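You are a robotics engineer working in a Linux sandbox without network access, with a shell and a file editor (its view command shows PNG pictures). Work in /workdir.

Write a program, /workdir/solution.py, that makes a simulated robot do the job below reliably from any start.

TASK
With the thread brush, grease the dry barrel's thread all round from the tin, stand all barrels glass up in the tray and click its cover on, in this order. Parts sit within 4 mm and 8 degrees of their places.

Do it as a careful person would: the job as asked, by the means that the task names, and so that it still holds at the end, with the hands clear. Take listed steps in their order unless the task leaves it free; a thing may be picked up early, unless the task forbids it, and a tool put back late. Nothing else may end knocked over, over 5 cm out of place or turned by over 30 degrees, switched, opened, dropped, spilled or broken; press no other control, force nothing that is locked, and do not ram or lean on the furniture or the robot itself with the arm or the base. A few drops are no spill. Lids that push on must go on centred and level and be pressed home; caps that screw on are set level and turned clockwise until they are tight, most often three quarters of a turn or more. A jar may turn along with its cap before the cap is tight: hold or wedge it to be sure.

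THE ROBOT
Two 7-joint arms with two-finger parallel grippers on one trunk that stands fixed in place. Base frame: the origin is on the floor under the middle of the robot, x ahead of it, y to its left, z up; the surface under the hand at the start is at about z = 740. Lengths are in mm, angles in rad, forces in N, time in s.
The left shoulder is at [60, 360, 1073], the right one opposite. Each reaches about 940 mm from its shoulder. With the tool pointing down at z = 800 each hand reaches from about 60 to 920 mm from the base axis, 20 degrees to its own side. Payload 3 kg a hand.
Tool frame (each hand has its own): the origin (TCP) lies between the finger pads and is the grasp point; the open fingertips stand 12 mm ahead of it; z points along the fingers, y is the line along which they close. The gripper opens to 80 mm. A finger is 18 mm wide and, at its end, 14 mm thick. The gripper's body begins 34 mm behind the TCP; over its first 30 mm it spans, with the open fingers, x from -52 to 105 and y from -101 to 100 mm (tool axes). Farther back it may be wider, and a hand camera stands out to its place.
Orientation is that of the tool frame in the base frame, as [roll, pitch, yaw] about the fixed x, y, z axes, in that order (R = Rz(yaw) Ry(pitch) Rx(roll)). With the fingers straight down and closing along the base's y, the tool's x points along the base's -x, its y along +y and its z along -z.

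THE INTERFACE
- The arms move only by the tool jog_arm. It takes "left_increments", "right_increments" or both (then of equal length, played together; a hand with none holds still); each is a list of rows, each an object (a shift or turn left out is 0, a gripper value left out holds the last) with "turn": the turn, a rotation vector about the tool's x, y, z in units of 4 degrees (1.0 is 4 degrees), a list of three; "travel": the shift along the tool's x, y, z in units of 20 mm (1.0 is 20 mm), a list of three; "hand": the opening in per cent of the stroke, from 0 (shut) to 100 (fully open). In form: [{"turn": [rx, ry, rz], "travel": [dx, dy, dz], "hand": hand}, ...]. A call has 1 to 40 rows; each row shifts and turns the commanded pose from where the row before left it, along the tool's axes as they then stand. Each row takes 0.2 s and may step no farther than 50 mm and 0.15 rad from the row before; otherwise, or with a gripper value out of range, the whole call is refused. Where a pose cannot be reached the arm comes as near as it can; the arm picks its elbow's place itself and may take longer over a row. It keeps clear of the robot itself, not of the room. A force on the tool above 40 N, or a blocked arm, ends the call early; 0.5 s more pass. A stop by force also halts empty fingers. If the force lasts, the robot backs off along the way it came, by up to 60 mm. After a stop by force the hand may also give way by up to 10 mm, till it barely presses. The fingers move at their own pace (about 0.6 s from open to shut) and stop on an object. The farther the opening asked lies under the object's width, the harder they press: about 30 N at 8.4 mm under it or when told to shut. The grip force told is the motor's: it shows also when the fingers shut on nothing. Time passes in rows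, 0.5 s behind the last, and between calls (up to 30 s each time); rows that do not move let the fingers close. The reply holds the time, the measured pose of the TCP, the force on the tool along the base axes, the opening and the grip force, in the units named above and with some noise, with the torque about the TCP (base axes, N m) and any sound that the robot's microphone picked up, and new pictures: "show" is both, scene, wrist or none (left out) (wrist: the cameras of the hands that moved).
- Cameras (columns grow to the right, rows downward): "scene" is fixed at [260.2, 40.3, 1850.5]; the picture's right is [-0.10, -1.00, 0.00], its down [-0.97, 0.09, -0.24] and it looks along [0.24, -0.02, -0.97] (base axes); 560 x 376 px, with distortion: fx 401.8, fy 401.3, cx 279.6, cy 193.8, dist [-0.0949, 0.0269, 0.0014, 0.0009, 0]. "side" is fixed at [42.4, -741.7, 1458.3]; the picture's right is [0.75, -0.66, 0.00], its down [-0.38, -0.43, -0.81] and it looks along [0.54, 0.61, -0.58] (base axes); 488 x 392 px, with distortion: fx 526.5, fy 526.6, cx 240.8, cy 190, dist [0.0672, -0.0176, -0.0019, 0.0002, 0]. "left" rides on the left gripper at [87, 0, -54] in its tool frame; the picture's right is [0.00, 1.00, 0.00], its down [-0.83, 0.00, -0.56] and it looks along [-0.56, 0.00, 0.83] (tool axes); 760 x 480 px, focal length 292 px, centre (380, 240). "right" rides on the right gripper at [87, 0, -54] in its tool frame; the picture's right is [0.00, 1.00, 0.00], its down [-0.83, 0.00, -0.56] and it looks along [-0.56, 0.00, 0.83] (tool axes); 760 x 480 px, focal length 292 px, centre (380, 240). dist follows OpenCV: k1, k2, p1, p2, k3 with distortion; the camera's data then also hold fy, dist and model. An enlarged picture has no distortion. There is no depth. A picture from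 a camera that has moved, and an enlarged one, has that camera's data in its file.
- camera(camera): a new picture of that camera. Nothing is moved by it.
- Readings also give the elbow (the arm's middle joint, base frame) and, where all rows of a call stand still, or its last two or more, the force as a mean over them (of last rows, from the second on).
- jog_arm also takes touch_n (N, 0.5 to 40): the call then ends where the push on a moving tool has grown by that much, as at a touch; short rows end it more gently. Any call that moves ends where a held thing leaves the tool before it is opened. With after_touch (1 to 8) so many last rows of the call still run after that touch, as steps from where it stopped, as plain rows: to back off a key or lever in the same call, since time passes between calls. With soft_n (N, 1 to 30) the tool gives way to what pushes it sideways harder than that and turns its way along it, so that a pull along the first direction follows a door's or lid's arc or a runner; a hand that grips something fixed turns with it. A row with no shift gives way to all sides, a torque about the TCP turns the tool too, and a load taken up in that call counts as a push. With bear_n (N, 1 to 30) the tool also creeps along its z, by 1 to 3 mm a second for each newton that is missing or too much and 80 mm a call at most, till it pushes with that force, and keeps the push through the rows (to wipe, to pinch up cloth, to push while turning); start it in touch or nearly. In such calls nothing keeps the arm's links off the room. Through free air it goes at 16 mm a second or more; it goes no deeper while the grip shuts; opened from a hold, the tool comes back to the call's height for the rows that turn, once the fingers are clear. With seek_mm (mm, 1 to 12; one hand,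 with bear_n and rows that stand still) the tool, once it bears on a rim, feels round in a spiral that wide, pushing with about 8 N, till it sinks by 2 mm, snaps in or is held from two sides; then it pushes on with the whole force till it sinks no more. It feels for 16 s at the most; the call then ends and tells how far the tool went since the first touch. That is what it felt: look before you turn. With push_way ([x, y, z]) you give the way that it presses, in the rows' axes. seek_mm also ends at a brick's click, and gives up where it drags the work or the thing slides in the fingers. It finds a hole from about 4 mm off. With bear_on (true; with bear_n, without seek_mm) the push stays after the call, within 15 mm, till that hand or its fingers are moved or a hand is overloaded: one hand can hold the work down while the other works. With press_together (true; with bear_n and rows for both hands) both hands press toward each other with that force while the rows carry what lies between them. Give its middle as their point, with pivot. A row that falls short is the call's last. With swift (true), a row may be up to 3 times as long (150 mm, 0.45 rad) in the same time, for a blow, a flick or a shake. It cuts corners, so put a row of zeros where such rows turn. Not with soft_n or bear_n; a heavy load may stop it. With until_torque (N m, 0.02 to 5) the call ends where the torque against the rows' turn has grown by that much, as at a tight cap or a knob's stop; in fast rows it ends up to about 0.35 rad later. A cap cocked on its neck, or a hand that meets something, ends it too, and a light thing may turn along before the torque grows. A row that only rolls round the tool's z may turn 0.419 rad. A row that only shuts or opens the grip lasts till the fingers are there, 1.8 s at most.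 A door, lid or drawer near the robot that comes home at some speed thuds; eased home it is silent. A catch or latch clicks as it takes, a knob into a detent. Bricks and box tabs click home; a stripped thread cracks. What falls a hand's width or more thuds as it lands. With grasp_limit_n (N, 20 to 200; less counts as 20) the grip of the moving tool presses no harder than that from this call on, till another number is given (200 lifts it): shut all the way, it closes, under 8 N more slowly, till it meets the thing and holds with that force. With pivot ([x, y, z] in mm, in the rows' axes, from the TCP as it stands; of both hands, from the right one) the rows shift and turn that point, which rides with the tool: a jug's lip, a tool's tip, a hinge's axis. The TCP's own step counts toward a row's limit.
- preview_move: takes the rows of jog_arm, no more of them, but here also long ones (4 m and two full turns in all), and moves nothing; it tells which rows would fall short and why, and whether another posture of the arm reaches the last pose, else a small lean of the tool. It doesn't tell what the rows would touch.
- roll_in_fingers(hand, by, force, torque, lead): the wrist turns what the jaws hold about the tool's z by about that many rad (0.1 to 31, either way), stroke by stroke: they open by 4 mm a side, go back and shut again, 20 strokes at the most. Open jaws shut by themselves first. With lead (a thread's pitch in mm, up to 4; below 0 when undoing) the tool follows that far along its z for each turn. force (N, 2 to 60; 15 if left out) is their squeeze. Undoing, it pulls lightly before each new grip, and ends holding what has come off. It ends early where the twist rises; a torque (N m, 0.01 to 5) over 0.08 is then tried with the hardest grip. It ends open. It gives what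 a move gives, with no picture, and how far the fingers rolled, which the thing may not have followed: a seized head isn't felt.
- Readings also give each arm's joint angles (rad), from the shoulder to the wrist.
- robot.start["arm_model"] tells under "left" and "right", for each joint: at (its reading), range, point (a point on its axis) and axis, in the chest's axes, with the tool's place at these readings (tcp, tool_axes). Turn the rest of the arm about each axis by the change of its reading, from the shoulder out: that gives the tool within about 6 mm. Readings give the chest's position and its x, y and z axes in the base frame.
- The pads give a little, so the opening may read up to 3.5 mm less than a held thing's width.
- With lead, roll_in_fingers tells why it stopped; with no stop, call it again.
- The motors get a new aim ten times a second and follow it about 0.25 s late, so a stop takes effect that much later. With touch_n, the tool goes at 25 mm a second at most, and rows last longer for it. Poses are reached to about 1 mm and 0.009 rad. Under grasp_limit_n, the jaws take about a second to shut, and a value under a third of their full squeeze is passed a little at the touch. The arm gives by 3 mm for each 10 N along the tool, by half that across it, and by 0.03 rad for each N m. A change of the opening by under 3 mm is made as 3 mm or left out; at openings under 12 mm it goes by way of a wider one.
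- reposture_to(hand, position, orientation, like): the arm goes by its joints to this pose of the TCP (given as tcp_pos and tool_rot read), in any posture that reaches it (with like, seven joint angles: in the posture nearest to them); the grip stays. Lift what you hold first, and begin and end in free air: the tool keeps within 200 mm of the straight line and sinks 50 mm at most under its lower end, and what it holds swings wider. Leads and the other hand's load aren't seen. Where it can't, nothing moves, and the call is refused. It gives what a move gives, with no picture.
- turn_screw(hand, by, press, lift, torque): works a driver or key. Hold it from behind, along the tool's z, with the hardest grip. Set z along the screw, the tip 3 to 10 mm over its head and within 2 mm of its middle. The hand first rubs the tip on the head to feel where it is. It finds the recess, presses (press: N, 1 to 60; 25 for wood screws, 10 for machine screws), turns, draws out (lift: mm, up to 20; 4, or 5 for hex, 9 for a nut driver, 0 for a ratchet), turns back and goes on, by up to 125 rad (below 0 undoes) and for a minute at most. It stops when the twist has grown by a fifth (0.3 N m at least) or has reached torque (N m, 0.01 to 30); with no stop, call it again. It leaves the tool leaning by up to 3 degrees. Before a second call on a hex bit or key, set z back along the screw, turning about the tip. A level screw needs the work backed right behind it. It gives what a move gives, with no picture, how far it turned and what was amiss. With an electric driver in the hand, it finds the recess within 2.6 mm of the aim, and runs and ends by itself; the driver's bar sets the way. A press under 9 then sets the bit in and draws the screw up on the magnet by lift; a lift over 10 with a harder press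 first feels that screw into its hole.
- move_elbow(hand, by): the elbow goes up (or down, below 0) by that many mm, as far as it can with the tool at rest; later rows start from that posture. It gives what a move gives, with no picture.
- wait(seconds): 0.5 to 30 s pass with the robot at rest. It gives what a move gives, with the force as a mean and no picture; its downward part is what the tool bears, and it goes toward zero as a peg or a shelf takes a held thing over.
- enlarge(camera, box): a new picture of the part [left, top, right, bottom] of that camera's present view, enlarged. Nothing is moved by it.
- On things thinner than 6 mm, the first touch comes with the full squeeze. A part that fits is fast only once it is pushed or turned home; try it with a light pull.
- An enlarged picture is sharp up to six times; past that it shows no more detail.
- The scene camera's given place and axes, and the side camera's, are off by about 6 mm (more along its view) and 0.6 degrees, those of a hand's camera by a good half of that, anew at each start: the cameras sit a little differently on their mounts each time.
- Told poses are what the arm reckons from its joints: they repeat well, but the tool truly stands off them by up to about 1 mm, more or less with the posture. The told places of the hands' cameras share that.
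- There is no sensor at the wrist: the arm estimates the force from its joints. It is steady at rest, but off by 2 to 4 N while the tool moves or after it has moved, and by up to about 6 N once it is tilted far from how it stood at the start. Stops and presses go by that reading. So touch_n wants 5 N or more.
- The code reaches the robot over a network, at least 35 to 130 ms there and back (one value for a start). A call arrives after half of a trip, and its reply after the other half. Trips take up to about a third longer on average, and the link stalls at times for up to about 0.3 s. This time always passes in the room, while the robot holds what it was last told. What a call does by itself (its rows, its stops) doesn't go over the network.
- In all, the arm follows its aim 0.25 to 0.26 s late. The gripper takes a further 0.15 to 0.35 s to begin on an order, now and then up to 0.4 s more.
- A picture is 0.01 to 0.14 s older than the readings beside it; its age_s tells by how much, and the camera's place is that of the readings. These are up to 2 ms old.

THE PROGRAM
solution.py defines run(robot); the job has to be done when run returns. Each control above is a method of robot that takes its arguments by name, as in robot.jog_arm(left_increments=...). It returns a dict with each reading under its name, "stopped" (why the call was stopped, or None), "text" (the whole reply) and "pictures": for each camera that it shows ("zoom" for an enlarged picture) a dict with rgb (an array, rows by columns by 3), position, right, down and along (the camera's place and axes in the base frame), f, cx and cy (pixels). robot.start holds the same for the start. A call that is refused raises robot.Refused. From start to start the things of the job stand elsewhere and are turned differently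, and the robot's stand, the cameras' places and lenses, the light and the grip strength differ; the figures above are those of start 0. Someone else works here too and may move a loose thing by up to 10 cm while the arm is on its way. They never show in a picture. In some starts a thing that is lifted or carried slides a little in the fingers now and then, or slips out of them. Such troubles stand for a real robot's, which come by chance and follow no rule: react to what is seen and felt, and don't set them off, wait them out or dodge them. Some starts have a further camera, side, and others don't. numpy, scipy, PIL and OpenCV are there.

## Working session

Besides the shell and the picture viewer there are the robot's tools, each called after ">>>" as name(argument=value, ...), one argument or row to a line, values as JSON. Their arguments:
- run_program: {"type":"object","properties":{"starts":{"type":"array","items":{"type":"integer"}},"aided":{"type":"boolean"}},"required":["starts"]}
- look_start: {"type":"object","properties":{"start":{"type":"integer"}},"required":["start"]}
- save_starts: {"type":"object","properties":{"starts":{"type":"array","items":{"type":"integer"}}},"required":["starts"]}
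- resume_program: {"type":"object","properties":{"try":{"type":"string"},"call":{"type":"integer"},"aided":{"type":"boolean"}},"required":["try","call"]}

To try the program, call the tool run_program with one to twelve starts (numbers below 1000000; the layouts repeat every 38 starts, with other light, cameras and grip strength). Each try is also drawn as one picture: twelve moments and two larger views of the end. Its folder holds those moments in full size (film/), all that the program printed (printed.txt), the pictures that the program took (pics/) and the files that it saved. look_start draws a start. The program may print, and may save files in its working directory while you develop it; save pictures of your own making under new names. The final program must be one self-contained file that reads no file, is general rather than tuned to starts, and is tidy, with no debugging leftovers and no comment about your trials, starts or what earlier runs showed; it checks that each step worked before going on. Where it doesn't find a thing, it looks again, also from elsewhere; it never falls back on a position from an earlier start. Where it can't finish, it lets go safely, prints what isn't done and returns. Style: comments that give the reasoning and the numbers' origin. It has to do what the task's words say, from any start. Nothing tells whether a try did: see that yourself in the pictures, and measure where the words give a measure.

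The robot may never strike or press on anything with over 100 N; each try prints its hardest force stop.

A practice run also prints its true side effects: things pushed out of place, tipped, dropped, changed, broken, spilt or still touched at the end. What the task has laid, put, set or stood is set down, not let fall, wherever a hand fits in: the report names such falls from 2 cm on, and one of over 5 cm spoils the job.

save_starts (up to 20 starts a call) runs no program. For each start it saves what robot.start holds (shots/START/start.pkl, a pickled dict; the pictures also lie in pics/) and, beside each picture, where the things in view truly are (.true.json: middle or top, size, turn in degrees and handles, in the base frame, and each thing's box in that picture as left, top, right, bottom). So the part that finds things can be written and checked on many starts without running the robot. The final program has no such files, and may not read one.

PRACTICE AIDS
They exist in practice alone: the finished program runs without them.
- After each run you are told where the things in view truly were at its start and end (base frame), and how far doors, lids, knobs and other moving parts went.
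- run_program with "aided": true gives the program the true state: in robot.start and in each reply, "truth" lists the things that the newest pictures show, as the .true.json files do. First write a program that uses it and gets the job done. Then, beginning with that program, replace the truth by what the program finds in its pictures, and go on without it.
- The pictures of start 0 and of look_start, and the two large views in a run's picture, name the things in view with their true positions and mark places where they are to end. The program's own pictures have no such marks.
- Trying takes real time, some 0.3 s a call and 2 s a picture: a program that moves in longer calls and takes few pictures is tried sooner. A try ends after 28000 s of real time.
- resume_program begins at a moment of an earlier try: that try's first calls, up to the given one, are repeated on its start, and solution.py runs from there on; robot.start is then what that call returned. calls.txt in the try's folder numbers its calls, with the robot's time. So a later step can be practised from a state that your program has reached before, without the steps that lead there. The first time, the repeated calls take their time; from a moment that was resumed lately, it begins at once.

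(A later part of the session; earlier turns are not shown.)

View /workdir/view/a.png

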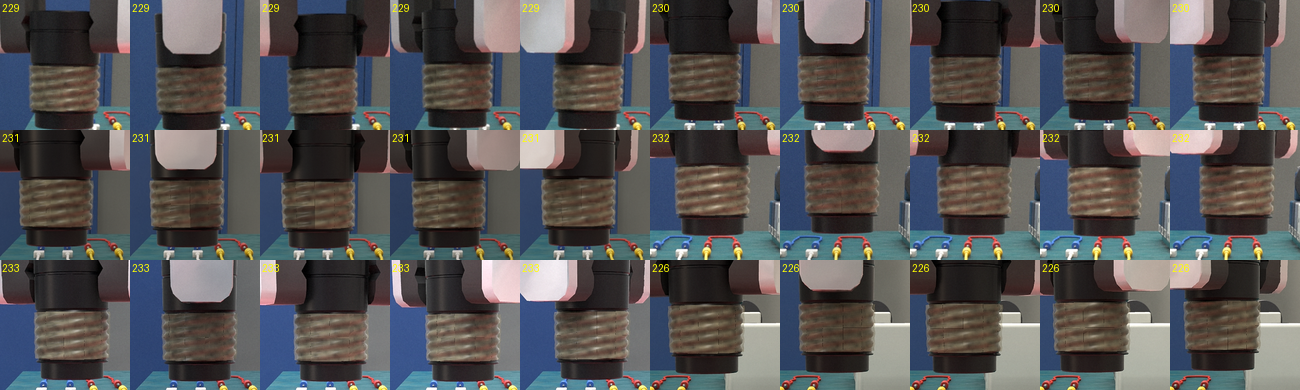

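```bash
cd /workdir && sed -n 1,300p src/70_job.py
```

```text
# --------------------------------------------------------------------------
# The job
# --------------------------------------------------------------------------
# The brush is held 140 mm from its tip, the hand leaning 22 degrees: the wrist can then both
# point it steeply into the tin and hold it nearly level.
BRUSH_GRIP, BRUSH_LEAN = -35.0, np.radians(22)
# The left hand rolls between these yaws, a good half turn with its camera turned away from the
# right hand. Brushed from both sides, the thread is then passed all round with some overlap.
ROLL = (0.6, -3.0)
FOOT_UNDER_HAND = TIPS_OVER_FOOT + 12  # the fingertips stand 12 mm ahead of the TCP
# The tuft covers half of the thread's 15 mm at a time. These heights of its tip over the foot are
# the middles of the two halves, plus 0.7 mm since the brush rises toward its tip.
THREAD_ROWS = (9.5, 17.0)
BARREL_HELD, BRUSH_HELD, COVER_HELD = 23.0, 7.5, 21.5  # what the opening reads: the pads give about 1 mm
HIGH_HOVER = HOVER + 15  # brush and cover are long, and may droop in the fingers
PATIENCE = 14  # fresh starts without any progress; greasing is long, and a barrel may slip often in it


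def working_grip(brush):
    return pose(brush.at(BRUSH_GRIP), brush.yaw, BRUSH_LEAN)


class Job:
    """The steps, and what is known of how far they have got."""

    def __init__(self, robot):
        self.robot = robot
        self.left, self.right = self.arms = [Arm(robot, 'left'), Arm(robot, 'right')]
        self.scene = None
        self.greased = self.cover_is_on = self.closed = False
        self.work_place = self.foot = None  # of the left hand and of its barrel while that is brushed
        self.brush_line = None  # the held brush's grip and tip in the tool frame
        self.rows_to_brush, self.rows_brushed, self.coats = list(THREAD_ROWS), 0, 0
        self.dip_depth = 2.5  # shallow, since pushing on the tuft turns the brush in the fingers

    # ---- moving ----------------------------------------------------------
    def other(self, arm):
        return self.left if arm is self.right else self.right

    def travel(self, arm, goal, **options):
        """Rise clear of everything and go to a raised pose; near the other hand, go straight and don't turn."""
        def stand_off(q):  # each hand reaches about 105 mm from its TCP
            return moved(q, [0, arm.sign * max(0, 240 - apart(q, self.other(arm).q)), 0])
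        start = at_height(arm.q, max(arm.q[2], HOVER))
        if arm.q[2] < HOVER - 30:  # in a call of its own, since the arm cuts corners
            arm.move(start, step=15, rest=0)
        way = self.scene.route(arm, stand_off(start), stand_off(goal), arm.load) if self.scene else []
        arm.move(start, stand_off(start), *way, goal, **options)

    def park(self, arm):
        if np.linalg.norm((arm.q - arm.park_pose)[:3]) > 20:
            self.travel(arm, at_height(arm.park_pose, max(HOVER + 60, arm.q[2])), rest=0)
            arm.move(arm.park_pose)
            arm.unwind()

    def first_feasible(self, plans):
        """The cheapest plan that the arm itself says it can follow, the other arm drawn aside."""
        for plan in sorted(plans, key=lambda plan: plan.cost)[:25]:
            self.park(self.other(plan.arm))
            way = [at_height(plan.arm.q, max(plan.arm.q[2], HOVER))]
            for q in [plan.put] if plan.arm.load else [plan.take, plan.put]:
                way += self.scene.route(plan.arm, way[-1], at_height(q, HOVER)) + [q, at_height(q, HOVER)]
            if plan.arm.can_follow(*way):
                return plan
        raise Trouble('no way to reach it')

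    def holds(self, arm):
        return arm.load is not None and abs(arm.width() - arm.load.width) < 2.5

    def check_hold(self, arm):
        if not self.holds(arm):
            raise Trouble(f'the {arm.name} hand has lost its hold')

    def take(self, arm, thing, q, width, hover=HOVER):
        """Go down round the thing, shut the fingers and lift it; width is what they should then read."""
        if not arm.go(q, step=5, touch_n=10):
            # Touching down up to 4 mm early, as on the hole plate, still leaves a good grip.
            if not arm.reply['stopped'] or arm.measured()[2] > q[2] + 4:
                arm.missed.append(q)
                raise Trouble('the fingers did not get all the way down')
            q = at_height(q, arm.measured()[2] + 1)
            arm.move(q)
        arm.load = Load(thing, to_tool(q, thing.points()), q, width)
        arm.move(opening=0, rest=5)
        self.check_hold(arm)
        arm.move(at_height(q, hover), step=15)
        self.check_hold(arm)

    def lower(self, arm, q):
        """Lower the load by touch to 1.5 mm past its place; returns how far above that it came to rest."""
        if arm.go(at_height(q, q[2] + 24), step=5, rest=0, touch_n=9):
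            arm.go(at_height(q, q[2] - 1.5), step=3, touch_n=8)
        return arm.measured()[2] - q[2]

    def release(self, arm):
        """Open just enough to come free, which keeps the fingers off the neighbours, and rise."""
        arm.go(opening=max(arm.load.width + 9, SLIM), rest=4)
        arm.load = None
        arm.move(at_height(arm.q, HOVER), step=15, rest=0)

    def put_back(self, arm):
        if self.holds(arm):
            q = arm.load.back_to
            self.travel(arm, at_height(q, HIGH_HOVER))
            # At the limit of its reach the arm may fall short on the way down; a little nearer it doesn't.
            for nearer in (0, 6, 12):
                if self.lower(arm, moved(q, -nearer * heading(arm.bearing(q)))) < 3 or arm.reply['stopped']:
                    break
            if arm.load.thing is self.scene.brush:
                self.scene.brush = self.scene.brush_home
        if arm.load:
            self.release(arm)

    def let_go(self, arm):
        """The last resort: set down by touch what is still held, right where it is."""
        if self.holds(arm):
            arm.go(at_height(arm.q, BENCH + tip_depth(arm.q[4])), step=5, touch_n=8)
        if arm.load:
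            self.release(arm)

    def clear_hands(self):
        """Put back whatever is held and draw both arms aside."""
        for arm in (self.right, self.left):
            try:
                self.put_back(arm)
            except Trouble:
                self.let_go(arm)
            self.park(arm)

    # ---- looking ---------------------------------------------------------
    def survey(self, shift):
        """Look at the bench from all round with both hands' cameras; shift moves the viewpoints.

        From 240 mm up, a picture takes in most of the mat. The right hand's last stop shows the bench beside it."""
        self.left.move(pose((400 + 2 * shift, 3 * shift, 1060)), opening=80)
        views = [self.left.look()]
        mat = find_mat(views)
        if mat is None:
            raise Trouble('the mat is not to be seen')
        x, y = mat.place[:2] + [25 - abs(shift), 10 + shift]
        for arm in self.arms:
            s = arm.sign
            stops = [pose((x - 70, y + 100 * s, 990)), pose((x - 40, y + 200 * s, 990), -1.57 * s),
                     pose((x, y + 110 * s, 990), -3.1 * s)]
            for q in stops + [pose((x - 70, y - 380, 990))] * (arm is self.right):
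                arm.go(q, opening=80)
                views.append(arm.look())
            arm.move(arm.park_pose)
            arm.unwind()
        old, self.scene = self.scene, Scene(views, self.arms, self.scene)
        barrels = self.scene.barrels
        if self.scene.stray:
            self.lift_off_tray()
            raise Trouble('a barrel had fallen onto the tray')
        if self.scene.missing:
            raise Trouble(f'{self.scene.missing} of the barrels not seen on the bench or in a pocket')
        if not self.greased:
            if self.scene.filled.any():
                self.unseat(self.scene.filled.argmax())
                raise Trouble('a barrel had got into a pocket before the greasing')
            # A partly greased barrel may look finished, so those known as finished are ruled out first.
            known = [b.place for b in old.barrels if not b.dry] if old and any(b.dry for b in old.barrels) else []
            unknown = [b for b in barrels if all(apart(b.place, place) > 8 for place in known)]
            min(unknown or barrels, key=lambda b: greasiness(views, b.place, b.axis)).dry = True

    def check_tray(self, arm, trust):
        if not self.scene.tray.is_in_place(self.scene.hide_seated([arm.look()]), trust):
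            raise Trouble('the tray has been moved')

    # ---- barrels ---------------------------------------------------------
    def take_barrel(self, arm, barrel, q):
        self.travel(arm, at_height(q, HOVER), opening=WIDE)
        seen, views = Barrel(barrel.place, barrel.axis), [arm.look()]
        if not seen.refine(views) or apart(seen.place, barrel.place) > 6:
            arm.missed.append(q)  # if it is there after all, another side will show it better
            raise Trouble('a barrel is not where it was')
        if barrel.staged and barrel.upright and seen.is_reversed(views):
            raise Trouble('a barrel has been stood on its glass')
        # One view is good to 1.1 mm and the survey to 0.8 mm; a barrel set down since is less certain.
        shift = (0.7 if barrel.staged else 0.35) * (seen.place - barrel.place)
        q = moved(q, shift)
        q[3] += np.cross(barrel.axis, seen.axis)[2]
        barrel.place, barrel.axis = barrel.place + shift, seen.axis
        arm.move(at_height(q, HOVER), rest=0)
        self.take(arm, barrel, q, BARREL_HELD)

    def deliver(self, plan):
        """Set the held barrel down as planned: in a pocket, or on the mat to be taken anew."""
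        scene, arm, barrel, q = self.scene, plan.arm, plan.arm.load.thing, plan.put
        pocket = next((k for k in range(len(POCKETS)) if apart(scene.seated(k).place, plan.result.place) < 5), None)
        self.travel(arm, at_height(q, HOVER))
        if pocket is not None:
            self.check_tray(arm, 0.4)
            q = moved(q, scene.seated(pocket).place - plan.result.place)
            arm.move(at_height(q, HOVER), rest=0)
        self.check_hold(arm)
        # A pocket has 1.5 mm of play. Its rim stops the foot 18 mm short or the thread 13 mm short, so it
        # may take two searches to get in. A barrel that has slid in the fingers touches down early too.
        height, before = self.lower(arm, q), np.inf
        while pocket is not None and self.holds(arm) and 7 < height < min(before - 2, 30):
            arm.seek(9, 4)
            height, before = arm.q[2] - q[2], height
        self.check_hold(arm)
        if height > 11:
            raise Trouble('a barrel did not go down into its place')
        self.release(arm)
        if pocket is None:
            barrel.place, barrel.axis, barrel.staged = plan.result.place, plan.result.axis, True
        else:
            scene.filled[pocket] = True
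            scene.barrels.remove(barrel)

    def lift_off_tray(self):
        """Move a barrel that has fallen onto the tray to the mat, or first a seated one that is in its way."""
        scene, barrel = self.scene, self.scene.stray
        results = scene.stands(barrel) if barrel.upright else scene.layings(self.arms, barrel)
        plans = scene.carries(self.arms, barrel, results, 5)
        if not plans and scene.filled.any():
            scene.barrels.append(barrel)
            self.unseat(min(np.flatnonzero(scene.filled), key=lambda k: apart(scene.seated(k).place, barrel.place)))
            return
        _, arm, take, put, _ = self.first_feasible(plans)
        self.travel(arm, at_height(take, HOVER), opening=NARROW)
        self.check_tray(arm, 0)
        self.take(arm, barrel, take, BARREL_HELD)
        arm.load = arm.load._replace(back_to=put)
        self.put_back(arm)

    def unseat(self, pocket):
        self.scene.stray, self.scene.filled[pocket] = self.scene.seated(pocket), False
        self.lift_off_tray()

    def with_stagings(self, barrel, plans):
        """The plans, and if none is easy, also those that first move the barrel to a handier place."""
        if min([NO_WAY] + [plan.cost for plan in plans]) > 3.5 and not (barrel.staged and barrel.upright):
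            return plans + self.scene.stagings(self.arms, barrel)
        return plans

    def seat_next(self):
        """Near barrels go first, which clears the way to the far ones."""
        barrel = min(self.scene.barrels, key=lambda b: (not b.staged, not b.upright, b.place[0]))
        plan = self.first_feasible(self.with_stagings(barrel, self.scene.seatings(self.arms, barrel)))
        self.take_barrel(plan.arm, barrel, plan.take)
        self.deliver(plan)

    # ---- greasing --------------------------------------------------------
    def take_dry_barrel(self):
        """The left hand must hold it straight from above, to roll it about its own axis."""
        barrel = next(b for b in self.scene.barrels if b.dry)
        for _ in range(4):
            grips = self.scene.grips(self.left, barrel, [0.0]) if barrel.upright else []
            plans = [Plan(cost, self.left, take, pose(self.work_place), None) for cost, take in grips]
            plan = self.first_feasible(self.with_stagings(barrel, plans))
            self.take_barrel(plan.arm, barrel, plan.take)
            if plan.result is None:
                return
            self.deliver(plan)
        raise Trouble('the dry barrel is out of reach')

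    def look_at_brush(self, arm, q, opening):
        """Look at the brush from this pose, and make sure that it lies where it is thought to."""
        self.travel(arm, q, opening=opening)
        brush = self.scene.brush.seen_in(arm.look())
        if brush is None:
            raise Trouble('the brush is not where it should be')
        return brush

    def tidy_brush(self):
        """Lay the brush back on its rest, with either hand, if it has fallen or been moved."""
        scene = self.scene
        if scene.brush_is_home():
            return
        _, arm, take, put, _ = self.first_feasible(scene.carries(self.arms, scene.brush, [(scene.brush_home, 0)], 10))
        self.look_at_brush(arm, at_height(take, HOVER), SLIM)
        self.take(arm, scene.brush, take, BRUSH_HELD, HIGH_HOVER)
        arm.load = arm.load._replace(back_to=put)
        self.lay_brush_down(arm)

    def lay_brush_down(self, arm):
        self.put_back(arm)
        self.look_at_brush(arm, arm.q, 80)

    def make_room_for_brush(self):
        """Stand a barrel elsewhere if it is where the hand must go to take the brush."""
        hand = to_room(working_grip(self.scene.brush), hand_points(SLIM))
        for barrel in self.scene.barrels:
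            if barrel.distance(hand).min() < 2:
                plan = self.first_feasible(self.scene.stagings(self.arms, barrel))
                self.take_barrel(plan.arm, barrel, plan.take)
                self.deliver(plan)

    def take_brush(self):
        arm, brush = self.right, self.scene.brush
        # Seen from across, both of its ends are equally near the camera, which places it best.
        brush = self.look_at_brush(arm, pose((*brush.place[:2], HIGH_HOVER), brush.yaw - np.pi / 2), SLIM)
        q = working_grip(brush)
        self.travel(arm, at_height(q, HIGH_HOVER))
        self.take(arm, brush, q, BRUSH_HELD, HIGH_HOVER)
```

```bash
cd /workdir && sed -n 301,560p src/70_job.py
```

```text
        self.note_brush_line(to_tool(q, brush.at([BRUSH_GRIP, BRUSH_HALF])))

    def note_brush_line(self, line):
        """Note how the brush lies in the hand, and with it the pose that lays it level on its rest."""
        self.brush_line, home = line, self.scene.brush_home
        q = self.brush_pose(home.ends[1], np.arcsin(home.axis[2]), home.yaw)
        q[4] = min(q[4], BRUSH_LEAN + 0.2)  # keeps the camera off the mat; the rest levels a drooping brush
        self.right.load = self.right.load._replace(back_to=q)

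    def brush_pose(self, tip, elevation, yaw=np.pi / 2):
        """The right hand's pose that puts the brush's tip there, pointing up by the elevation."""
        grip, end = self.brush_line
        way = unit(end - grip)
        return pose_for(tip, end, yaw, elevation + np.arctan2(way[2], -way[0]))

    def roll_to(self, yaw, turn=0.4):
        self.left.move(pose(self.work_place, yaw), turn=turn)
        self.check_hold(self.left)

    def nearer_first(self, rolls):
        return sorted(rolls, key=lambda roll: abs(roll - self.left.q[3]))

    def measure_brush(self):
        """Show the brush to the left camera from both sides, for it pivots in the fingers under 3 N.

        Returns the tuft's blue as a share of its green."""
        arm = self.right
        self.left.raise_elbow()
        arm.raise_elbow()
        self.travel(arm, self.brush_pose(self.foot + [0, -40, 10], 0.05))
        self.check_hold(arm)
        views = []
        for roll in self.nearer_first(ROLL):
            self.roll_to(roll)
            views.append(self.left.look())
        line = find_held_brush(views, to_room(arm.q, self.brush_line))
        if line is None:
            raise Trouble('the brush is not to be seen in the hand')
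        self.note_brush_line(to_tool(arm.q, line))
        # Making up for more than 7 degrees would bring the right hand into the left one's sweep,
        # or its camera down among the things on the mat.
        if abs(self.brush_pose(self.foot, 0)[4] - BRUSH_LEAN) > 0.12:
            raise Trouble('the brush has turned in the fingers')
        # Whatever error the camera has, it shifts the barrel as it does the tuft.
        self.foot = self.work_place - (FOOT_UNDER_HAND + find_slide(views, self.left.load.points)) * UP
        tuft = line[1] - np.arange(3, 12)[:, None] * unit(line[1] - line[0])
        return mean([mean(view.sample('blue', tuft)) for view in views])

    def dip(self):
        """Find the tin again and dip the tuft into its middle at 45 degrees, which clears the rim."""
        arm, tin = self.right, self.scene.tin
        viewpoint = pose(tin.place + [-60, 10, 135], np.pi / 2)
        self.travel(arm, moved(viewpoint, [0, -30, 50]))  # with room under the tuft, and the left hand well clear
        arm.unwind()
        arm.move(viewpoint)
        if not tin.refine([arm.look()]):
            raise Trouble('the tin is not where it was')
        above = self.brush_pose(tin.place + 60 * UP, -0.78)
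        arm.move(above, moved(above, -35 * UP), rest=0)
        arm.go(moved(above, (GREASE_LEVEL - self.dip_depth - 60) * UP), step=3, rest=2, touch_n=10)
        arm.move(above, rest=0)

    def load_brush(self):
        """Dip till the tuft is cream: its blue is 0.6 of its green when dry, and 0.8 with grease on."""
        for _ in range(3):
            self.dip()
            if self.measure_brush() > 0.68:
                return
            self.dip_depth = min(self.dip_depth + 2, 7)
        raise Trouble('the brush takes up no grease')

    def stroke(self, side, row):
        """Lay the tuft's side against the thread and roll the barrel past it, to and fro."""
        def beside(gap, past, height=row):  # 8 degrees upward keeps the right hand under the left one's sweep
            return self.brush_pose(self.foot + [side * gap, past, height], 0.14)

        def force_at(gap, height):
            self.right.move(beside(gap, 5, height), step=8, rest=3)
            return -side * self.right.reply['left_wrist_force'][0]
        # The roll that pulls along the brush draws the tuft down by about 1.5 mm, so it comes last and higher.
        start, end = ROLL[::side]
        self.roll_to(start)
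        self.right.move(beside(24, -30), beside(24, 5), step=5, rest=0, touch_n=15)
        try:
            for roll, height in ((end, row), (start, row + 1.5)):
                # The tuft touches at 17 mm from the axis and gives by 0.6 N/mm. It needs about 3 N to stay
                # in touch all the way round, which the left arm reads well while it rests.
                free, gap = force_at(24, height), 13.0
                while (push := force_at(gap, height) - free) < 2.6 and gap > 9.5:
                    gap -= min((3.2 - push) / 0.6, 2)
                if push < 1.5:
                    raise Trouble('the brush does not touch the thread')
                self.roll_to(roll, turn=0.11)
        finally:
            self.right.move(beside(24, 5), beside(24, -30), rest=0)
        self.check_hold(self.right)

    def thin_rows(self):
        """Turn the barrel before the right camera, which keeps clear of the left hand's sweep."""
        self.travel(self.right, pose(self.foot + [0, -150, 15], np.pi / 2, 0.52), opening=80)
        views = []
        for roll in np.linspace(*self.nearer_first((1.2, -3.7)), 5):
            self.roll_to(roll)
            views.append(self.right.look_closely(self.foot + 14 * UP, 70))
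        # An even coat reads 0.8 to 0.9 and a thin patch less. Light alone may pull the reading down, so
        # less is asked from the fourth coat on. A bare patch reads under 0.3; it calls for both rows,
        # since a half that is all bare can't be told from the foot or the collar.
        self.coats += 1
        readings, enough = thinnest_coats(views, self.foot), np.clip(1.04 - 0.08 * self.coats, 0.6, 0.8)
        return [row for row, reading in zip(THREAD_ROWS, readings) if reading < enough or readings.min() < 0.3]

    def grease(self):
        """Brush the rows that are still to do, lay the brush back, check the coat and set the barrel down."""
        scene = self.scene
        self.make_room_for_brush()
        self.work_place = scene.work_place()
        self.take_dry_barrel()
        self.travel(self.left, pose(self.work_place, ROLL[0]))
        self.foot = self.work_place - FOOT_UNDER_HAND * UP
        if self.rows_to_brush:
            self.take_brush()
            self.measure_brush()
            while self.rows_to_brush:
                for side in (-1, 1):
                    self.load_brush()
                    self.stroke(side, self.rows_to_brush[0])
                self.rows_to_brush.pop(0)
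                self.rows_brushed += 1
            self.lay_brush_down(self.right)
        self.rows_to_brush = self.thin_rows()
        if self.rows_to_brush:
            raise Trouble('the thread is not greased all round')
        self.greased = True
        self.park(self.right)
        barrel = self.left.load.thing
        results = scene.pockets(self.arms) + scene.stands(barrel)
        self.deliver(self.first_feasible(scene.deliveries(self.left, barrel, self.left.load.back_to, results)))

    # ---- the cover -------------------------------------------------------
    def look_round(self, arm, thing):
        views = []
        for q in self.scene.viewpoints(arm, thing):
            self.travel(arm, q, opening=80)
            views.append(arm.look())
        return views

    def take_cover(self):
        """Measure tray and cover with the hand that is to join them, take the cover, and return the plan."""
        scene = self.scene
        arm = self.first_feasible(plan for arm in self.arms for plan in scene.cover_plans(arm)).arm
        views = self.look_round(arm, scene.tray)
        if glass_in_pockets(views, scene.tray).min() < 0.4:
            raise Trouble('a pocket shows no glass')
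        if not scene.tray.refine(scene.hide_seated(views)):
            raise Trouble('the tray is not where it was')
        if not scene.cover.refine(self.look_round(arm, scene.cover)):
            raise Trouble('the cover is not where it was')
        plan = self.first_feasible(scene.cover_plans(arm))
        self.travel(arm, at_height(plan.take, HOVER), opening=WIDE)
        if not scene.cover.is_in_place([arm.look()]):
            raise Trouble('the cover has been moved')
        self.take(arm, scene.cover, plan.take, COVER_HELD, HIGH_HOVER)
        return plan

    def lay_cover_on(self, arm, put):
        """Lower the cover onto the tray by touch; it doesn't matter if it slips out once it is over it."""
        try:
            self.travel(arm, at_height(put, HIGH_HOVER))
            self.check_hold(arm)
            self.check_tray(arm, 0)
            arm.move(moved(put, 16 * UP), step=5, touch_n=9, rest=0)
            arm.go(moved(put, -2 * UP), step=2, touch_n=8)
        except Trouble:
            if self.holds(arm) or apart(arm.q, put) > 15:
                raise

    def regrip_cover(self, arm, put):
        """Feel for its top with open fingers and take its ridge anew; the hand's height then tells the cover's."""
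        arm.move(opening=60, rest=4)
        arm.go(at_height(arm.q, put[2] - 5), step=2, touch_n=8)
        arm.move(moved(arm.measured(), 2 * UP))
        arm.move(opening=0, rest=6)
        self.check_hold(arm)

    def close_tray(self):
        _, arm, _, put, _ = self.take_cover()

        def rides_high(by):
            return not self.closed and arm.measured()[2] > put[2] + by
        self.lay_cover_on(arm, put)
        # Within 2.5 mm of its place the cover drops over the tray and rests about 1 mm short of home.
        # If it seems higher it has either slid in the fingers or landed on the tray's top, where
        # pressing would wedge it: then feel for the place first.
        if rides_high(1.8) or not self.holds(arm):
            self.regrip_cover(arm, put)
        if rides_high(2.1):
            arm.seek(25, 6)
            self.closed = arm.clicked()
        if rides_high(2.8):
            arm.move(at_height(arm.q, HIGH_HOVER + 10), step=10)
            raise Trouble('the cover does not go over the tray')
        # It clicks at 10 to 20 N; the second push stays under the arm's limit of 40.
        for force in (24, 37):
            if not self.closed:
                arm.go(at_height(arm.q, put[2] - 22), step=1.5, touch_n=force)
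                self.closed = arm.clicked()
        # Clicked or not, it is not lifted again now, for the tray could come with it.
        self.cover_is_on = True
        arm.go(at_height(arm.q, put[2]), step=3)
        self.release(arm)

    # ---- the whole -------------------------------------------------------
    def work(self):
        """Do what is left, in the task's order. A barrel may need three carries: laid, stood and seated."""
        self.tidy_brush()
        if not self.greased:
            self.grease()
        for _ in range(3 * len(POCKETS)):
            if self.scene.barrels:
                self.seat_next()
        self.close_tray()

    def seated_count(self):
        return self.scene.filled.sum() if self.scene else 0

    def progress(self):
        """Rows count for four coats only, so that brushing in vain comes to an end."""
        return self.greased + self.seated_count() + min(self.rows_brushed, 4 * len(THREAD_ROWS))

    def undone(self):
        steps = [(self.greased, 'greasing the dry barrel'),
                 (self.seated_count() == len(POCKETS), 'standing all barrels in the tray'),
                 (self.closed, 'clicking the cover on'),
                 (not self.scene or self.scene.brush_is_home(), 'laying the brush back on its rest')]
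        return [step for done, step in steps if not done]


def run(robot):
    job = Job(robot)
    # Whatever goes wrong, the answer is the same: empty the hands, look at everything anew, go on.
    # A ValueError comes from a fit that has found nothing in its picture to go by.
    setbacks = (Trouble, robot.Refused, ValueError)
    stuck, best = 0, job.progress()
    while stuck < PATIENCE and not job.cover_is_on:
        try:
            job.clear_hands()
            job.survey((0, 20, -20)[stuck % 3])
            job.work()
        except setbacks as trouble:
            print('Starting over from a fresh look:', trouble)
        stuck, best = (0, job.progress()) if job.progress() > best else (stuck + 1, best)
    try:
        job.clear_hands()
    except setbacks as trouble:
        print('The arms could not be drawn aside:', trouble)
        for arm in job.arms:
            with suppress(*setbacks):
                job.let_go(arm)
    print('Not done: ' + ', '.join(job.undone()) if job.undone() else 'The job is done.')
```

```bash
cd /workdir && cat src/40_view.py && sed -n 1,260p src/50_find.py
```

```text
# --------------------------------------------------------------------------
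# Pictures
# --------------------------------------------------------------------------
def ramp(x, zero, one):
    """A soft threshold: 0 up to the first value, 1 from the second on."""
    return np.clip((x - zero) / (one - zero), 0, 1)


class View:
    """One picture of a hand camera, turned into maps of how much each pixel is of one kind.

    The fingers, and what they hold unless it is the clear cover, are marked as hidden."""

    def __init__(self, picture, arm):
        self.arm, self.f = arm, picture['f']
        self.centre = np.array([picture['cx'], picture['cy']]) - 0.5
        self.told_place = np.array(picture['position'], float)
        self.told_axes = np.array([picture['right'], picture['down'], picture['along']], float).T
        self.shape = picture['rgb'].shape[:2]
        self.hidden = np.zeros(self.shape, np.uint8)
        self.q = arm.measured()
        for piece in hand_pieces(arm.width())[:4]:
            self.paint(self.hidden, to_room(self.q, piece), self.f / 30)
        if arm.load and arm.load.thing.kind != 'film':
            self.paint(self.hidden, to_room(self.q, arm.load.points), self.f / 30)
        self.maps = self.colour_maps(picture['rgb'])

    @staticmethod
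    def colour_maps(rgb):
        """The mat is pink and the bench teal: both have red and green far apart and blue level with green,
        while the parts are close to grey. Mat and bench also give the picture's cast and exposure.

        The picture is scaled so that the mat reads about (240, 135, 139) and the bench (60, 107, 110).
        Each threshold lies between the colours that the things it tells apart have on that scale."""
        r, g, b = cv2.GaussianBlur(rgb.astype(np.float32), (0, 0), 0.7).transpose(2, 0, 1) + 1
        level = (b > 0.85 * g) & (b < 1.2 * g)
        pink = level & (r > np.minimum(1.35 * g, 250)) & (r < 2.3 * g) & (r > np.maximum(g + 20, 110))
        teal = level & (g > 1.4 * r) & (g > 40)

        def usual(values, otherwise):
            return float(np.median(values)) if len(values) > 2000 else otherwise
        green = usual(g[pink], 1.26 * usual(g[teal], 107))
        # In a bright picture the mat's red is clipped, and is made up from its green. White stays white.
        white = ramp(g, min(1.25 * green, 236), min(1.4 * green, 250))
        r += level * ramp(r, 245, 253) * (1 - white) * np.maximum(1.7 * g - r, 0)
        gain = np.maximum(135 / green, 0.9 * ramp(g, 0, 240) ** 4)
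        r, g, b = gain * r, gain * g, gain * b * 1.03 / usual((b / g)[pink | teal], 1.03)
        hue = r / g / usual((r / g)[teal], 0.56)
        top = np.maximum(r, np.maximum(g, b))
        mat = np.minimum(ramp((r - g) / usual((r - g)[pink], 105), 0.25, 0.8),
                         ramp(r / usual(r[pink], 240), 0.35, 0.8))
        bench = ramp((g - r) / usual((g - r)[teal], 46), 0.2, 0.8)
        thing = 1 - np.maximum(mat, bench)
        pale = ramp(np.minimum(r, g), 140, 185) * ramp(r / g, 1.35, 1.15)  # the tin, the brush's butt
        return {
            'mat': mat * ramp(b / g, 0.75, 0.9),
            'thing': thing,  # neither mat nor bench
            'dim': thing * ramp(top, 185, 125),  # all of a barrel, but not the fingers or the leaflet
            'dark': thing * ramp(top, 135, 75),  # black plastic
            'glass': thing * ramp(top, 45, 80) * np.maximum(ramp(b / g, 1.02, 1.13), ramp(b, 190, 240)),
            'yellow': ramp(b / g, 0.99, 0.86) * ramp(g, 30, 55),  # a greased thread, the tuft
            'blue': b / g,  # tells how much grease there is
            'pale': cv2.morphologyEx(pale, cv2.MORPH_CLOSE, np.ones((5, 5))),  # with the shadow inside the tin's rim
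            'film': ramp(hue, 1.12, 1.43) * ramp(hue, 2.35, 2.05) * ramp(g, 65, 95),  # the cover on the bench
            'red': ramp(r / g, 2.1, 2.8) * ramp(r, 110, 160) * ramp(b / g, 1.5, 1.25),  # the brush's band
        }

    def pixels(self, points):
        error = self.arm.mount_error
        d = ((points - self.told_place) @ self.told_axes - error[:3]) @ cv2.Rodrigues(np.radians(error[3:]))[0]
        return self.centre + self.f * d[..., :2] / np.maximum(d[..., 2:], 1.0)

    def paint(self, mask, points, grow=0.0):
        """Mark the outline of a convex thing, grown by so many pixels."""
        u = self.pixels(points)[:, None] + ring(grow, 0, 8)[:, :2]
        cv2.fillConvexPoly(mask, cv2.convexHull(np.round(u.reshape(-1, 2).clip(-9e3, 9e3)).astype(np.int32)), 1)

    def read(self, kind, u, ignore=None):
        """A map's values at pixels; NaN off the picture and behind the hand."""
        image = np.where(self.hidden if ignore is None else self.hidden | ignore, np.nan, self.maps[kind])
        return map_coordinates(image, [u[..., 1], u[..., 0]], order=1, cval=np.nan)

    def sample(self, kind, points, ignore=None):
        return self.read(kind, self.pixels(points), ignore)


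def mean(values, axis=0, otherwise=np.nan):
    """Mean of what was seen."""
    values = np.asarray(values)
    seen = np.sum(~np.isnan(values), axis)
    return np.where(seen > 0, np.nansum(values, axis) / np.maximum(seen, 1), otherwise)


# The part of the bench that the hands can work on, in cells of 2 mm.
CELL = 2.0
GRID = lattice(np.arange(280, 1060, CELL), np.arange(-760, 560, CELL), [0]).reshape(390, 660, 3)


def from_above(views, kind, z):
    """For each view, a map of the bench that is true for what lies at height z."""
    return np.array([view.sample(kind, GRID + z * UP) for view in views])


# --------------------------------------------------------------------------
# Finding things: a rough search in the maps from above, then a fit of the outline
# --------------------------------------------------------------------------
class Outline:
    """Edges found in a picture within some mm of the expected outline of a convex thing."""

    def __init__(self, view, points, kind, reach_mm):
        u = view.pixels(points)
        self.view = view
        self.scale = view.f / np.linalg.norm(points.mean(0) - view.told_place)
        corners = cv2.convexHull(u.astype(np.float32), returnPoints=False)[:, 0]
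        loop = np.r_[corners, corners[0]]
        run = np.r_[0, np.cumsum(np.linalg.norm(np.diff(u[loop], axis=0), axis=1))]
        at = np.linspace(0, run[-1], int(np.clip(run[-1] / 3, 16, 90)), endpoint=False)
        leg = np.searchsorted(run, at, side='right') - 1
        first, second = loop[leg], loop[leg + 1]
        share = ((at - run[leg]) / np.diff(run)[leg])[:, None]
        middle = view.pixels(points[first] * (1 - share) + points[second] * share)
        normal = unit((u[second] - u[first])[:, ::-1] * [1, -1])
        normal *= np.sign(np.sum((middle - u.mean(0)) * normal, 1, keepdims=True))

        # The edge is where the map falls most steeply going outward, over a span that outlasts blur.
        span = max(1.5, view.f / 400)
        steps = np.arange(-1, 1.001, 0.05) * max(reach_mm * self.scale, 2.0)
        along = middle[:, None] + steps[:, None] * normal[:, None]
        fall = view.read(kind, along - span * normal[:, None]) - view.read(kind, along + span * normal[:, None])
        seen = ~np.isnan(fall).any(1)
        fall = np.nan_to_num(fall)
        best = fall.argmax(1)
        peak = fall.max(1)
        near = np.abs(steps - steps[best][:, None]) <= span + steps[1] - steps[0]
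        weight = np.maximum(fall - 0.7 * peak[:, None], 0) * near + 1e-9
        offset = np.sum(weight * steps, 1) / weight.sum(1)
        good = seen & (peak > 0.25) & (best > 0) & (best < len(steps) - 1)
        self.count, self.seen = len(at), seen.sum()
        self.first, self.second, self.share, self.normal = first[good], second[good], share[good], normal[good]
        self.found = (middle + offset[:, None] * normal)[good]

    def misses(self, points):
        """How many pixels the found edges lie outside this outline."""
        u = self.view.pixels(points[self.first] * (1 - self.share) + points[self.second] * self.share)
        return np.sum((self.found - u) * self.normal, 1)


def fit(outlines_of, start, slack, kind='thing', reaches=(6, 3, 1.5)):
    """Adjust numbers so that outlines lie on the edges; outlines_of(numbers) lists (view, points).

    slack is how far each number may plausibly be from its start. One more unknown takes up what
    blur and sharpening add to every outline. Edges are sought within a shrinking reach, and those
    far off count for little. Also returns the share of the outline that is confirmed."""
    start, slack = np.r_[start, 0.0], np.r_[slack, 0.3]
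    x = start.copy()
    for reach in reaches:
        found = [Outline(view, points, kind, reach) for view, points in outlines_of(x[:-1])]

        def misses(x):
            return np.concatenate([o.misses(points) - x[-1] for o, (_, points) in zip(found, outlines_of(x[:-1]))])
        tolerance = np.concatenate([np.full(len(o.found), max(0.4, o.scale * reach / 8)) for o in found])

        def cost(x):
            r = misses(x) / tolerance
            return np.r_[np.sign(r) * np.sqrt(np.log1p(r * r)), (x - start) / slack]
        x = least_squares(cost, x, x_scale=slack, max_nfev=12).x
    close = np.concatenate([np.full(len(o.found), max(1.0, 0.7 * o.scale)) for o in found])
    whole = max(sum(o.seen for o in found), 0.5 * sum(o.count for o in found))
    return x[:-1], np.sum(np.abs(misses(x)) < close) / whole


class Thing:
    """A thing that lies flat: place is the middle of its underside."""

    def __init__(self, shape, place, yaw=0.0, kind='thing'):
        self.shape, self.place, self.yaw, self.kind = shape, np.array(place, float), yaw, kind

    def at(self, points):
        return placed(np.atleast_2d(points), self.place, self.yaw)

    def own(self, points):
        """Points of the room in the thing's own frame."""
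        d = np.asarray(points) - self.place
        c, s = np.cos(self.yaw), np.sin(self.yaw)
        return np.stack([c * d[..., 0] + s * d[..., 1], c * d[..., 1] - s * d[..., 0], d[..., 2]], -1)

    def distance(self, points, half=None, height=None):
        """Distance of points from the box round the thing, below 0 inside it."""
        half = self.shape[:, :2].max(0) if half is None else half
        d = self.own(points)
        d = np.concatenate([np.abs(d[..., :2]) - half, d[..., 2:] - (height or self.shape[:, 2].max())], -1)
        return np.linalg.norm(np.maximum(d, 0), axis=-1) + np.minimum(d.max(-1), 0)

    def points(self):
        return self.at(self.shape)

    def varied(self, x):
        return Thing(self.shape, self.place + [x[0], x[1], 0], self.yaw + x[2], self.kind)

    def refine(self, views):
        """Fit place and yaw; they are kept only if half the outline is confirmed."""
        x, confirmed = fit(lambda x: [(view, self.varied(x).points()) for view in views], [0, 0, 0], [8, 8, 0.1],
                           self.kind, (10, 5, 3, 1.5))
        if confirmed > 0.5:
            self.place, self.yaw = self.place + [x[0], x[1], 0], self.yaw + x[2]
        return confirmed > 0.5

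    def is_in_place(self, views, trust=0.0):
        """A rough check for views that show only a part, or an edge in shadow.

        The place moves toward what they show by the share given as trust."""
        seen = self.varied([0, 0, 0])
        if seen.refine(views) and apart(seen.points(), self.points()).max() > 8:
            return False
        self.place, self.yaw = self.place + trust * (seen.place - self.place), self.yaw + trust * (seen.yaw - self.yaw)
        x, y, z = self.shape.max(0) - [12, 12, 0]
        top = self.at(lattice(np.linspace(-x, x, 12), np.linspace(-y, y, 6), [z]))
        return mean(ramp(np.concatenate([view.sample(self.kind, top) for view in views]), 0.4, 0.6), 0, 1.0) > 0.9


def frame_of(axis):
    """Axes whose third is the given one."""
    x = unit(np.cross([0.31, 0.57, 0.76], axis))
    return np.stack([x, np.cross(axis, x), axis], -1)


class Rod:
    """A round thing: place is its middle.

    grips tells where along its axis it may be taken when it doesn't stand, the best place first."""
    kind = 'thing'

    def __init__(self, shape, place, axis, grips):
        self.shape, self.place, self.axis, self.grips = shape, np.array(place, float), np.array(axis, float), grips

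    @property
    def upright(self):
        return self.axis[2] > 0.9

    def at(self, along):
        return self.place + np.multiply.outer(along, self.axis)

    def points(self):
        return self.shape @ frame_of(self.axis).T + self.place

    def distance(self, points):
        radius, _, half = self.shape.max(0)
        along = (points - self.place) @ self.axis
        d = np.stack([np.linalg.norm(points - self.at(along), axis=-1) - radius, np.abs(along) - half], -1)
        return np.linalg.norm(np.maximum(d, 0), axis=-1) + np.minimum(d.max(-1), 0)


class Barrel(Rod):
    """Its axis points from the foot to the glass; staged means that the robot has set it down here."""

    def __init__(self, place, axis, grips=(10, 4, -2)):
        super().__init__(BARREL, place, axis, grips)
        self.dry = self.staged = False

    def varied(self, x):
        return Barrel(self.place + [x[0], x[1], 0], placed(self.axis[None], np.zeros(3), x[2])[0])

    def glass_at(self, views, radius):
        return mean([mean(view.sample('glass', self.place + ring(radius, BARREL_HEIGHT / 2))) for view in views])

    def is_reversed(self, views):
        """The glass is 21 mm wide and the lens in the foot 13; lying, the thread is nearer the foot."""
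        if self.upright:
            return self.glass_at(views, 8.5) < 0.5 * self.glass_at(views, 3)
        return greasiness(views, self.place, -self.axis) > greasiness(views, self.place, self.axis)

    def refine(self, views):
        """Fit the place if enough of the outline stands out; returns whether a barrel is there."""
        x, confirmed = fit(lambda x: [(v, self.varied(x).points()) for v in views], [0, 0, 0], [5, 5, 0.2], 'dim')
        new = self.varied(x)
        before, after = (barrel_likeness(views, barrel.place, barrel.axis) for barrel in (self, new))
        if confirmed > 0.55 or confirmed > 0.1 and after > max(0.45, before - 0.1):
            self.place, self.axis = new.place, new.axis
            return True
        # Before the black tray it has no outline at all, and only its glass shows that it is there.
        return before > 0.45 or self.upright and self.glass_at(views, 8) - self.glass_at(views, 13.5) > 0.4


def side_points(view, place, axis, heights, angles=(-0.7, 0, 0.7)):
    """Points on the side of barrels that faces the camera, how squarely it is seen, and its two directions."""
    sight = unit(view.told_place - place)
    facing = sight - axis * np.sum(sight * axis, -1, keepdims=True)
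    front = unit(facing)
    across = np.cross(axis, front)
    points = [place + h * axis + BARREL_RADIUS * (front * np.cos(a) + across * np.sin(a))
              for h in heights for a in angles]
    return np.array(points), np.linalg.norm(facing, axis=-1), front, across


def greasiness(views, place, axis):
    """How yellow the thread is: a greased one is tan, a dry one black. Near, square views count most."""
    total = weight = 1e-9
    for view in views:
        points, square, _, _ = side_points(view, place, axis, (-9, -6, -3))
        value = mean(view.sample('yellow', points))
        if not np.isnan(value):
            w = 1e5 * ramp(square, 0.35, 0.6) / np.sum((view.told_place - place) ** 2)
            total, weight = total + w * value, weight + w
    return total / weight


def thinnest_coats(views, foot):
    """For the thread's lower and upper half, how yellow the barest patch is, as a share of a full coat.

    A full coat has about 17 % less blue than green. The barrel may have slid in the fingers and
    the camera be some mm off, so the thread is taken to be at the height where the yellow is."""
    def patches(lift):
        heights, angles = lift + np.arange(0, 5, 0.25), np.linspace(-0.15, 0.15, 7)
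        return [[1 - mean(view.sample('blue', side_points(view, foot, UP, row + heights, angle + angles)[0]), 0, 1.0)
                 for view in views for angle in (-0.48, -0.16, 0.16, 0.48)] for row in (6.5, 13.5)]
    yellow = max((patches(lift) for lift in range(-9, 10)), key=np.mean)
    return np.min(yellow, 1) / max(np.median(yellow), 0.13)


def find_slide(views, points):
    """How far a held barrel, its points given in the tool frame, has slid out along the fingers."""
    for view in views:
        view.hidden[:] = 0
    x, _ = fit(lambda x: [(v, to_room(v.q, points + x)) for v in views], [0, 0, 0], [2, 1, 5], 'dim', (8, 5, 3, 1.5))
    return x[2]


def barrel_likeness(views, place, axis, explained=None):
    """0 to 1 for barrels in these poses: filled outline, dark collar, glass, free ground all round.

    explained holds, for each view, the pixels that belong to other barrels."""
    scores, weights = [], []
    for i, view in enumerate(views):
        def seen(kind, points, otherwise=np.nan):
            return mean(view.sample(kind, np.array(points), explained and explained[i]), 0, otherwise)
        collar, square, front, across = side_points(view, place, axis, (7, 13))
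        thread = side_points(view, place, axis, (-10, -3))[0]
        sight = unit(view.told_place - place)
        end_on = np.sum(sight * axis, -1)
        face = [place + 18 * axis + 5.5 * d for d in (front, -front, across, -across)]
        lengthwise = np.cross(across, sight)
        lengthwise = lengthwise * (18 * square + BARREL_RADIUS * np.abs(end_on) + 5)[..., None]
        around = [place + h * axis + s * 17 * across for h in (-11, 0, 11) for s in (-1, 1)]
        around += [place + s * lengthwise + t * 4 * across for s in (-1, 1) for t in (-1, 1)]
        inside = view.sample('thing', np.array([*collar, *thread, *face]), explained and explained[i])
        dark = 1 - ramp(square, 0.2, 0.5) * (1 - seen('dark', collar, 0.5))
        glass = ramp(seen('glass', face, 0.3), 0.1, 0.6)
        # A dark background is forgiven as far as glass or a greased thread tell a barrel from it.
        telling = np.maximum(glass * ramp(end_on, 0.2, 0.5), seen('yellow', thread, 0) * ramp(square, 0.3, 0.6))
        free = 1 - 0.7 * seen('dark', around, 0.5) - 0.3 * seen('thing', around, 0.5) + 0.3 * telling
        glass = 1 - ramp(end_on, 0.2, 0.5) * (1 - glass)
        scores.append(mean(inside) ** 2 * (0.2 + 0.8 * dark) * (0.2 + 0.8 * glass) * ramp(free, 0.3, 0.9))
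        nearness = 300 / np.linalg.norm(view.told_place - place, axis=-1)
        weights.append(np.mean(~np.isnan(inside), 0) ** 2 * nearness ** 2)
    return np.nansum(np.multiply(scores, weights), 0) / (np.sum(weights, 0) + 0.02)


def find_mat(views):
    """The mat as a Thing, or None if there is no pink patch of at least 200 mm by 200."""
    mask = (mean(from_above(views, 'mat', MAT), 0, 0.0) > 0.6).astype(np.uint8)
    count, labels, stats, _ = cv2.connectedComponentsWithStats(mask)
    if count < 2 or stats[1:, 4].max() * CELL ** 2 < 40000:
        return None
```

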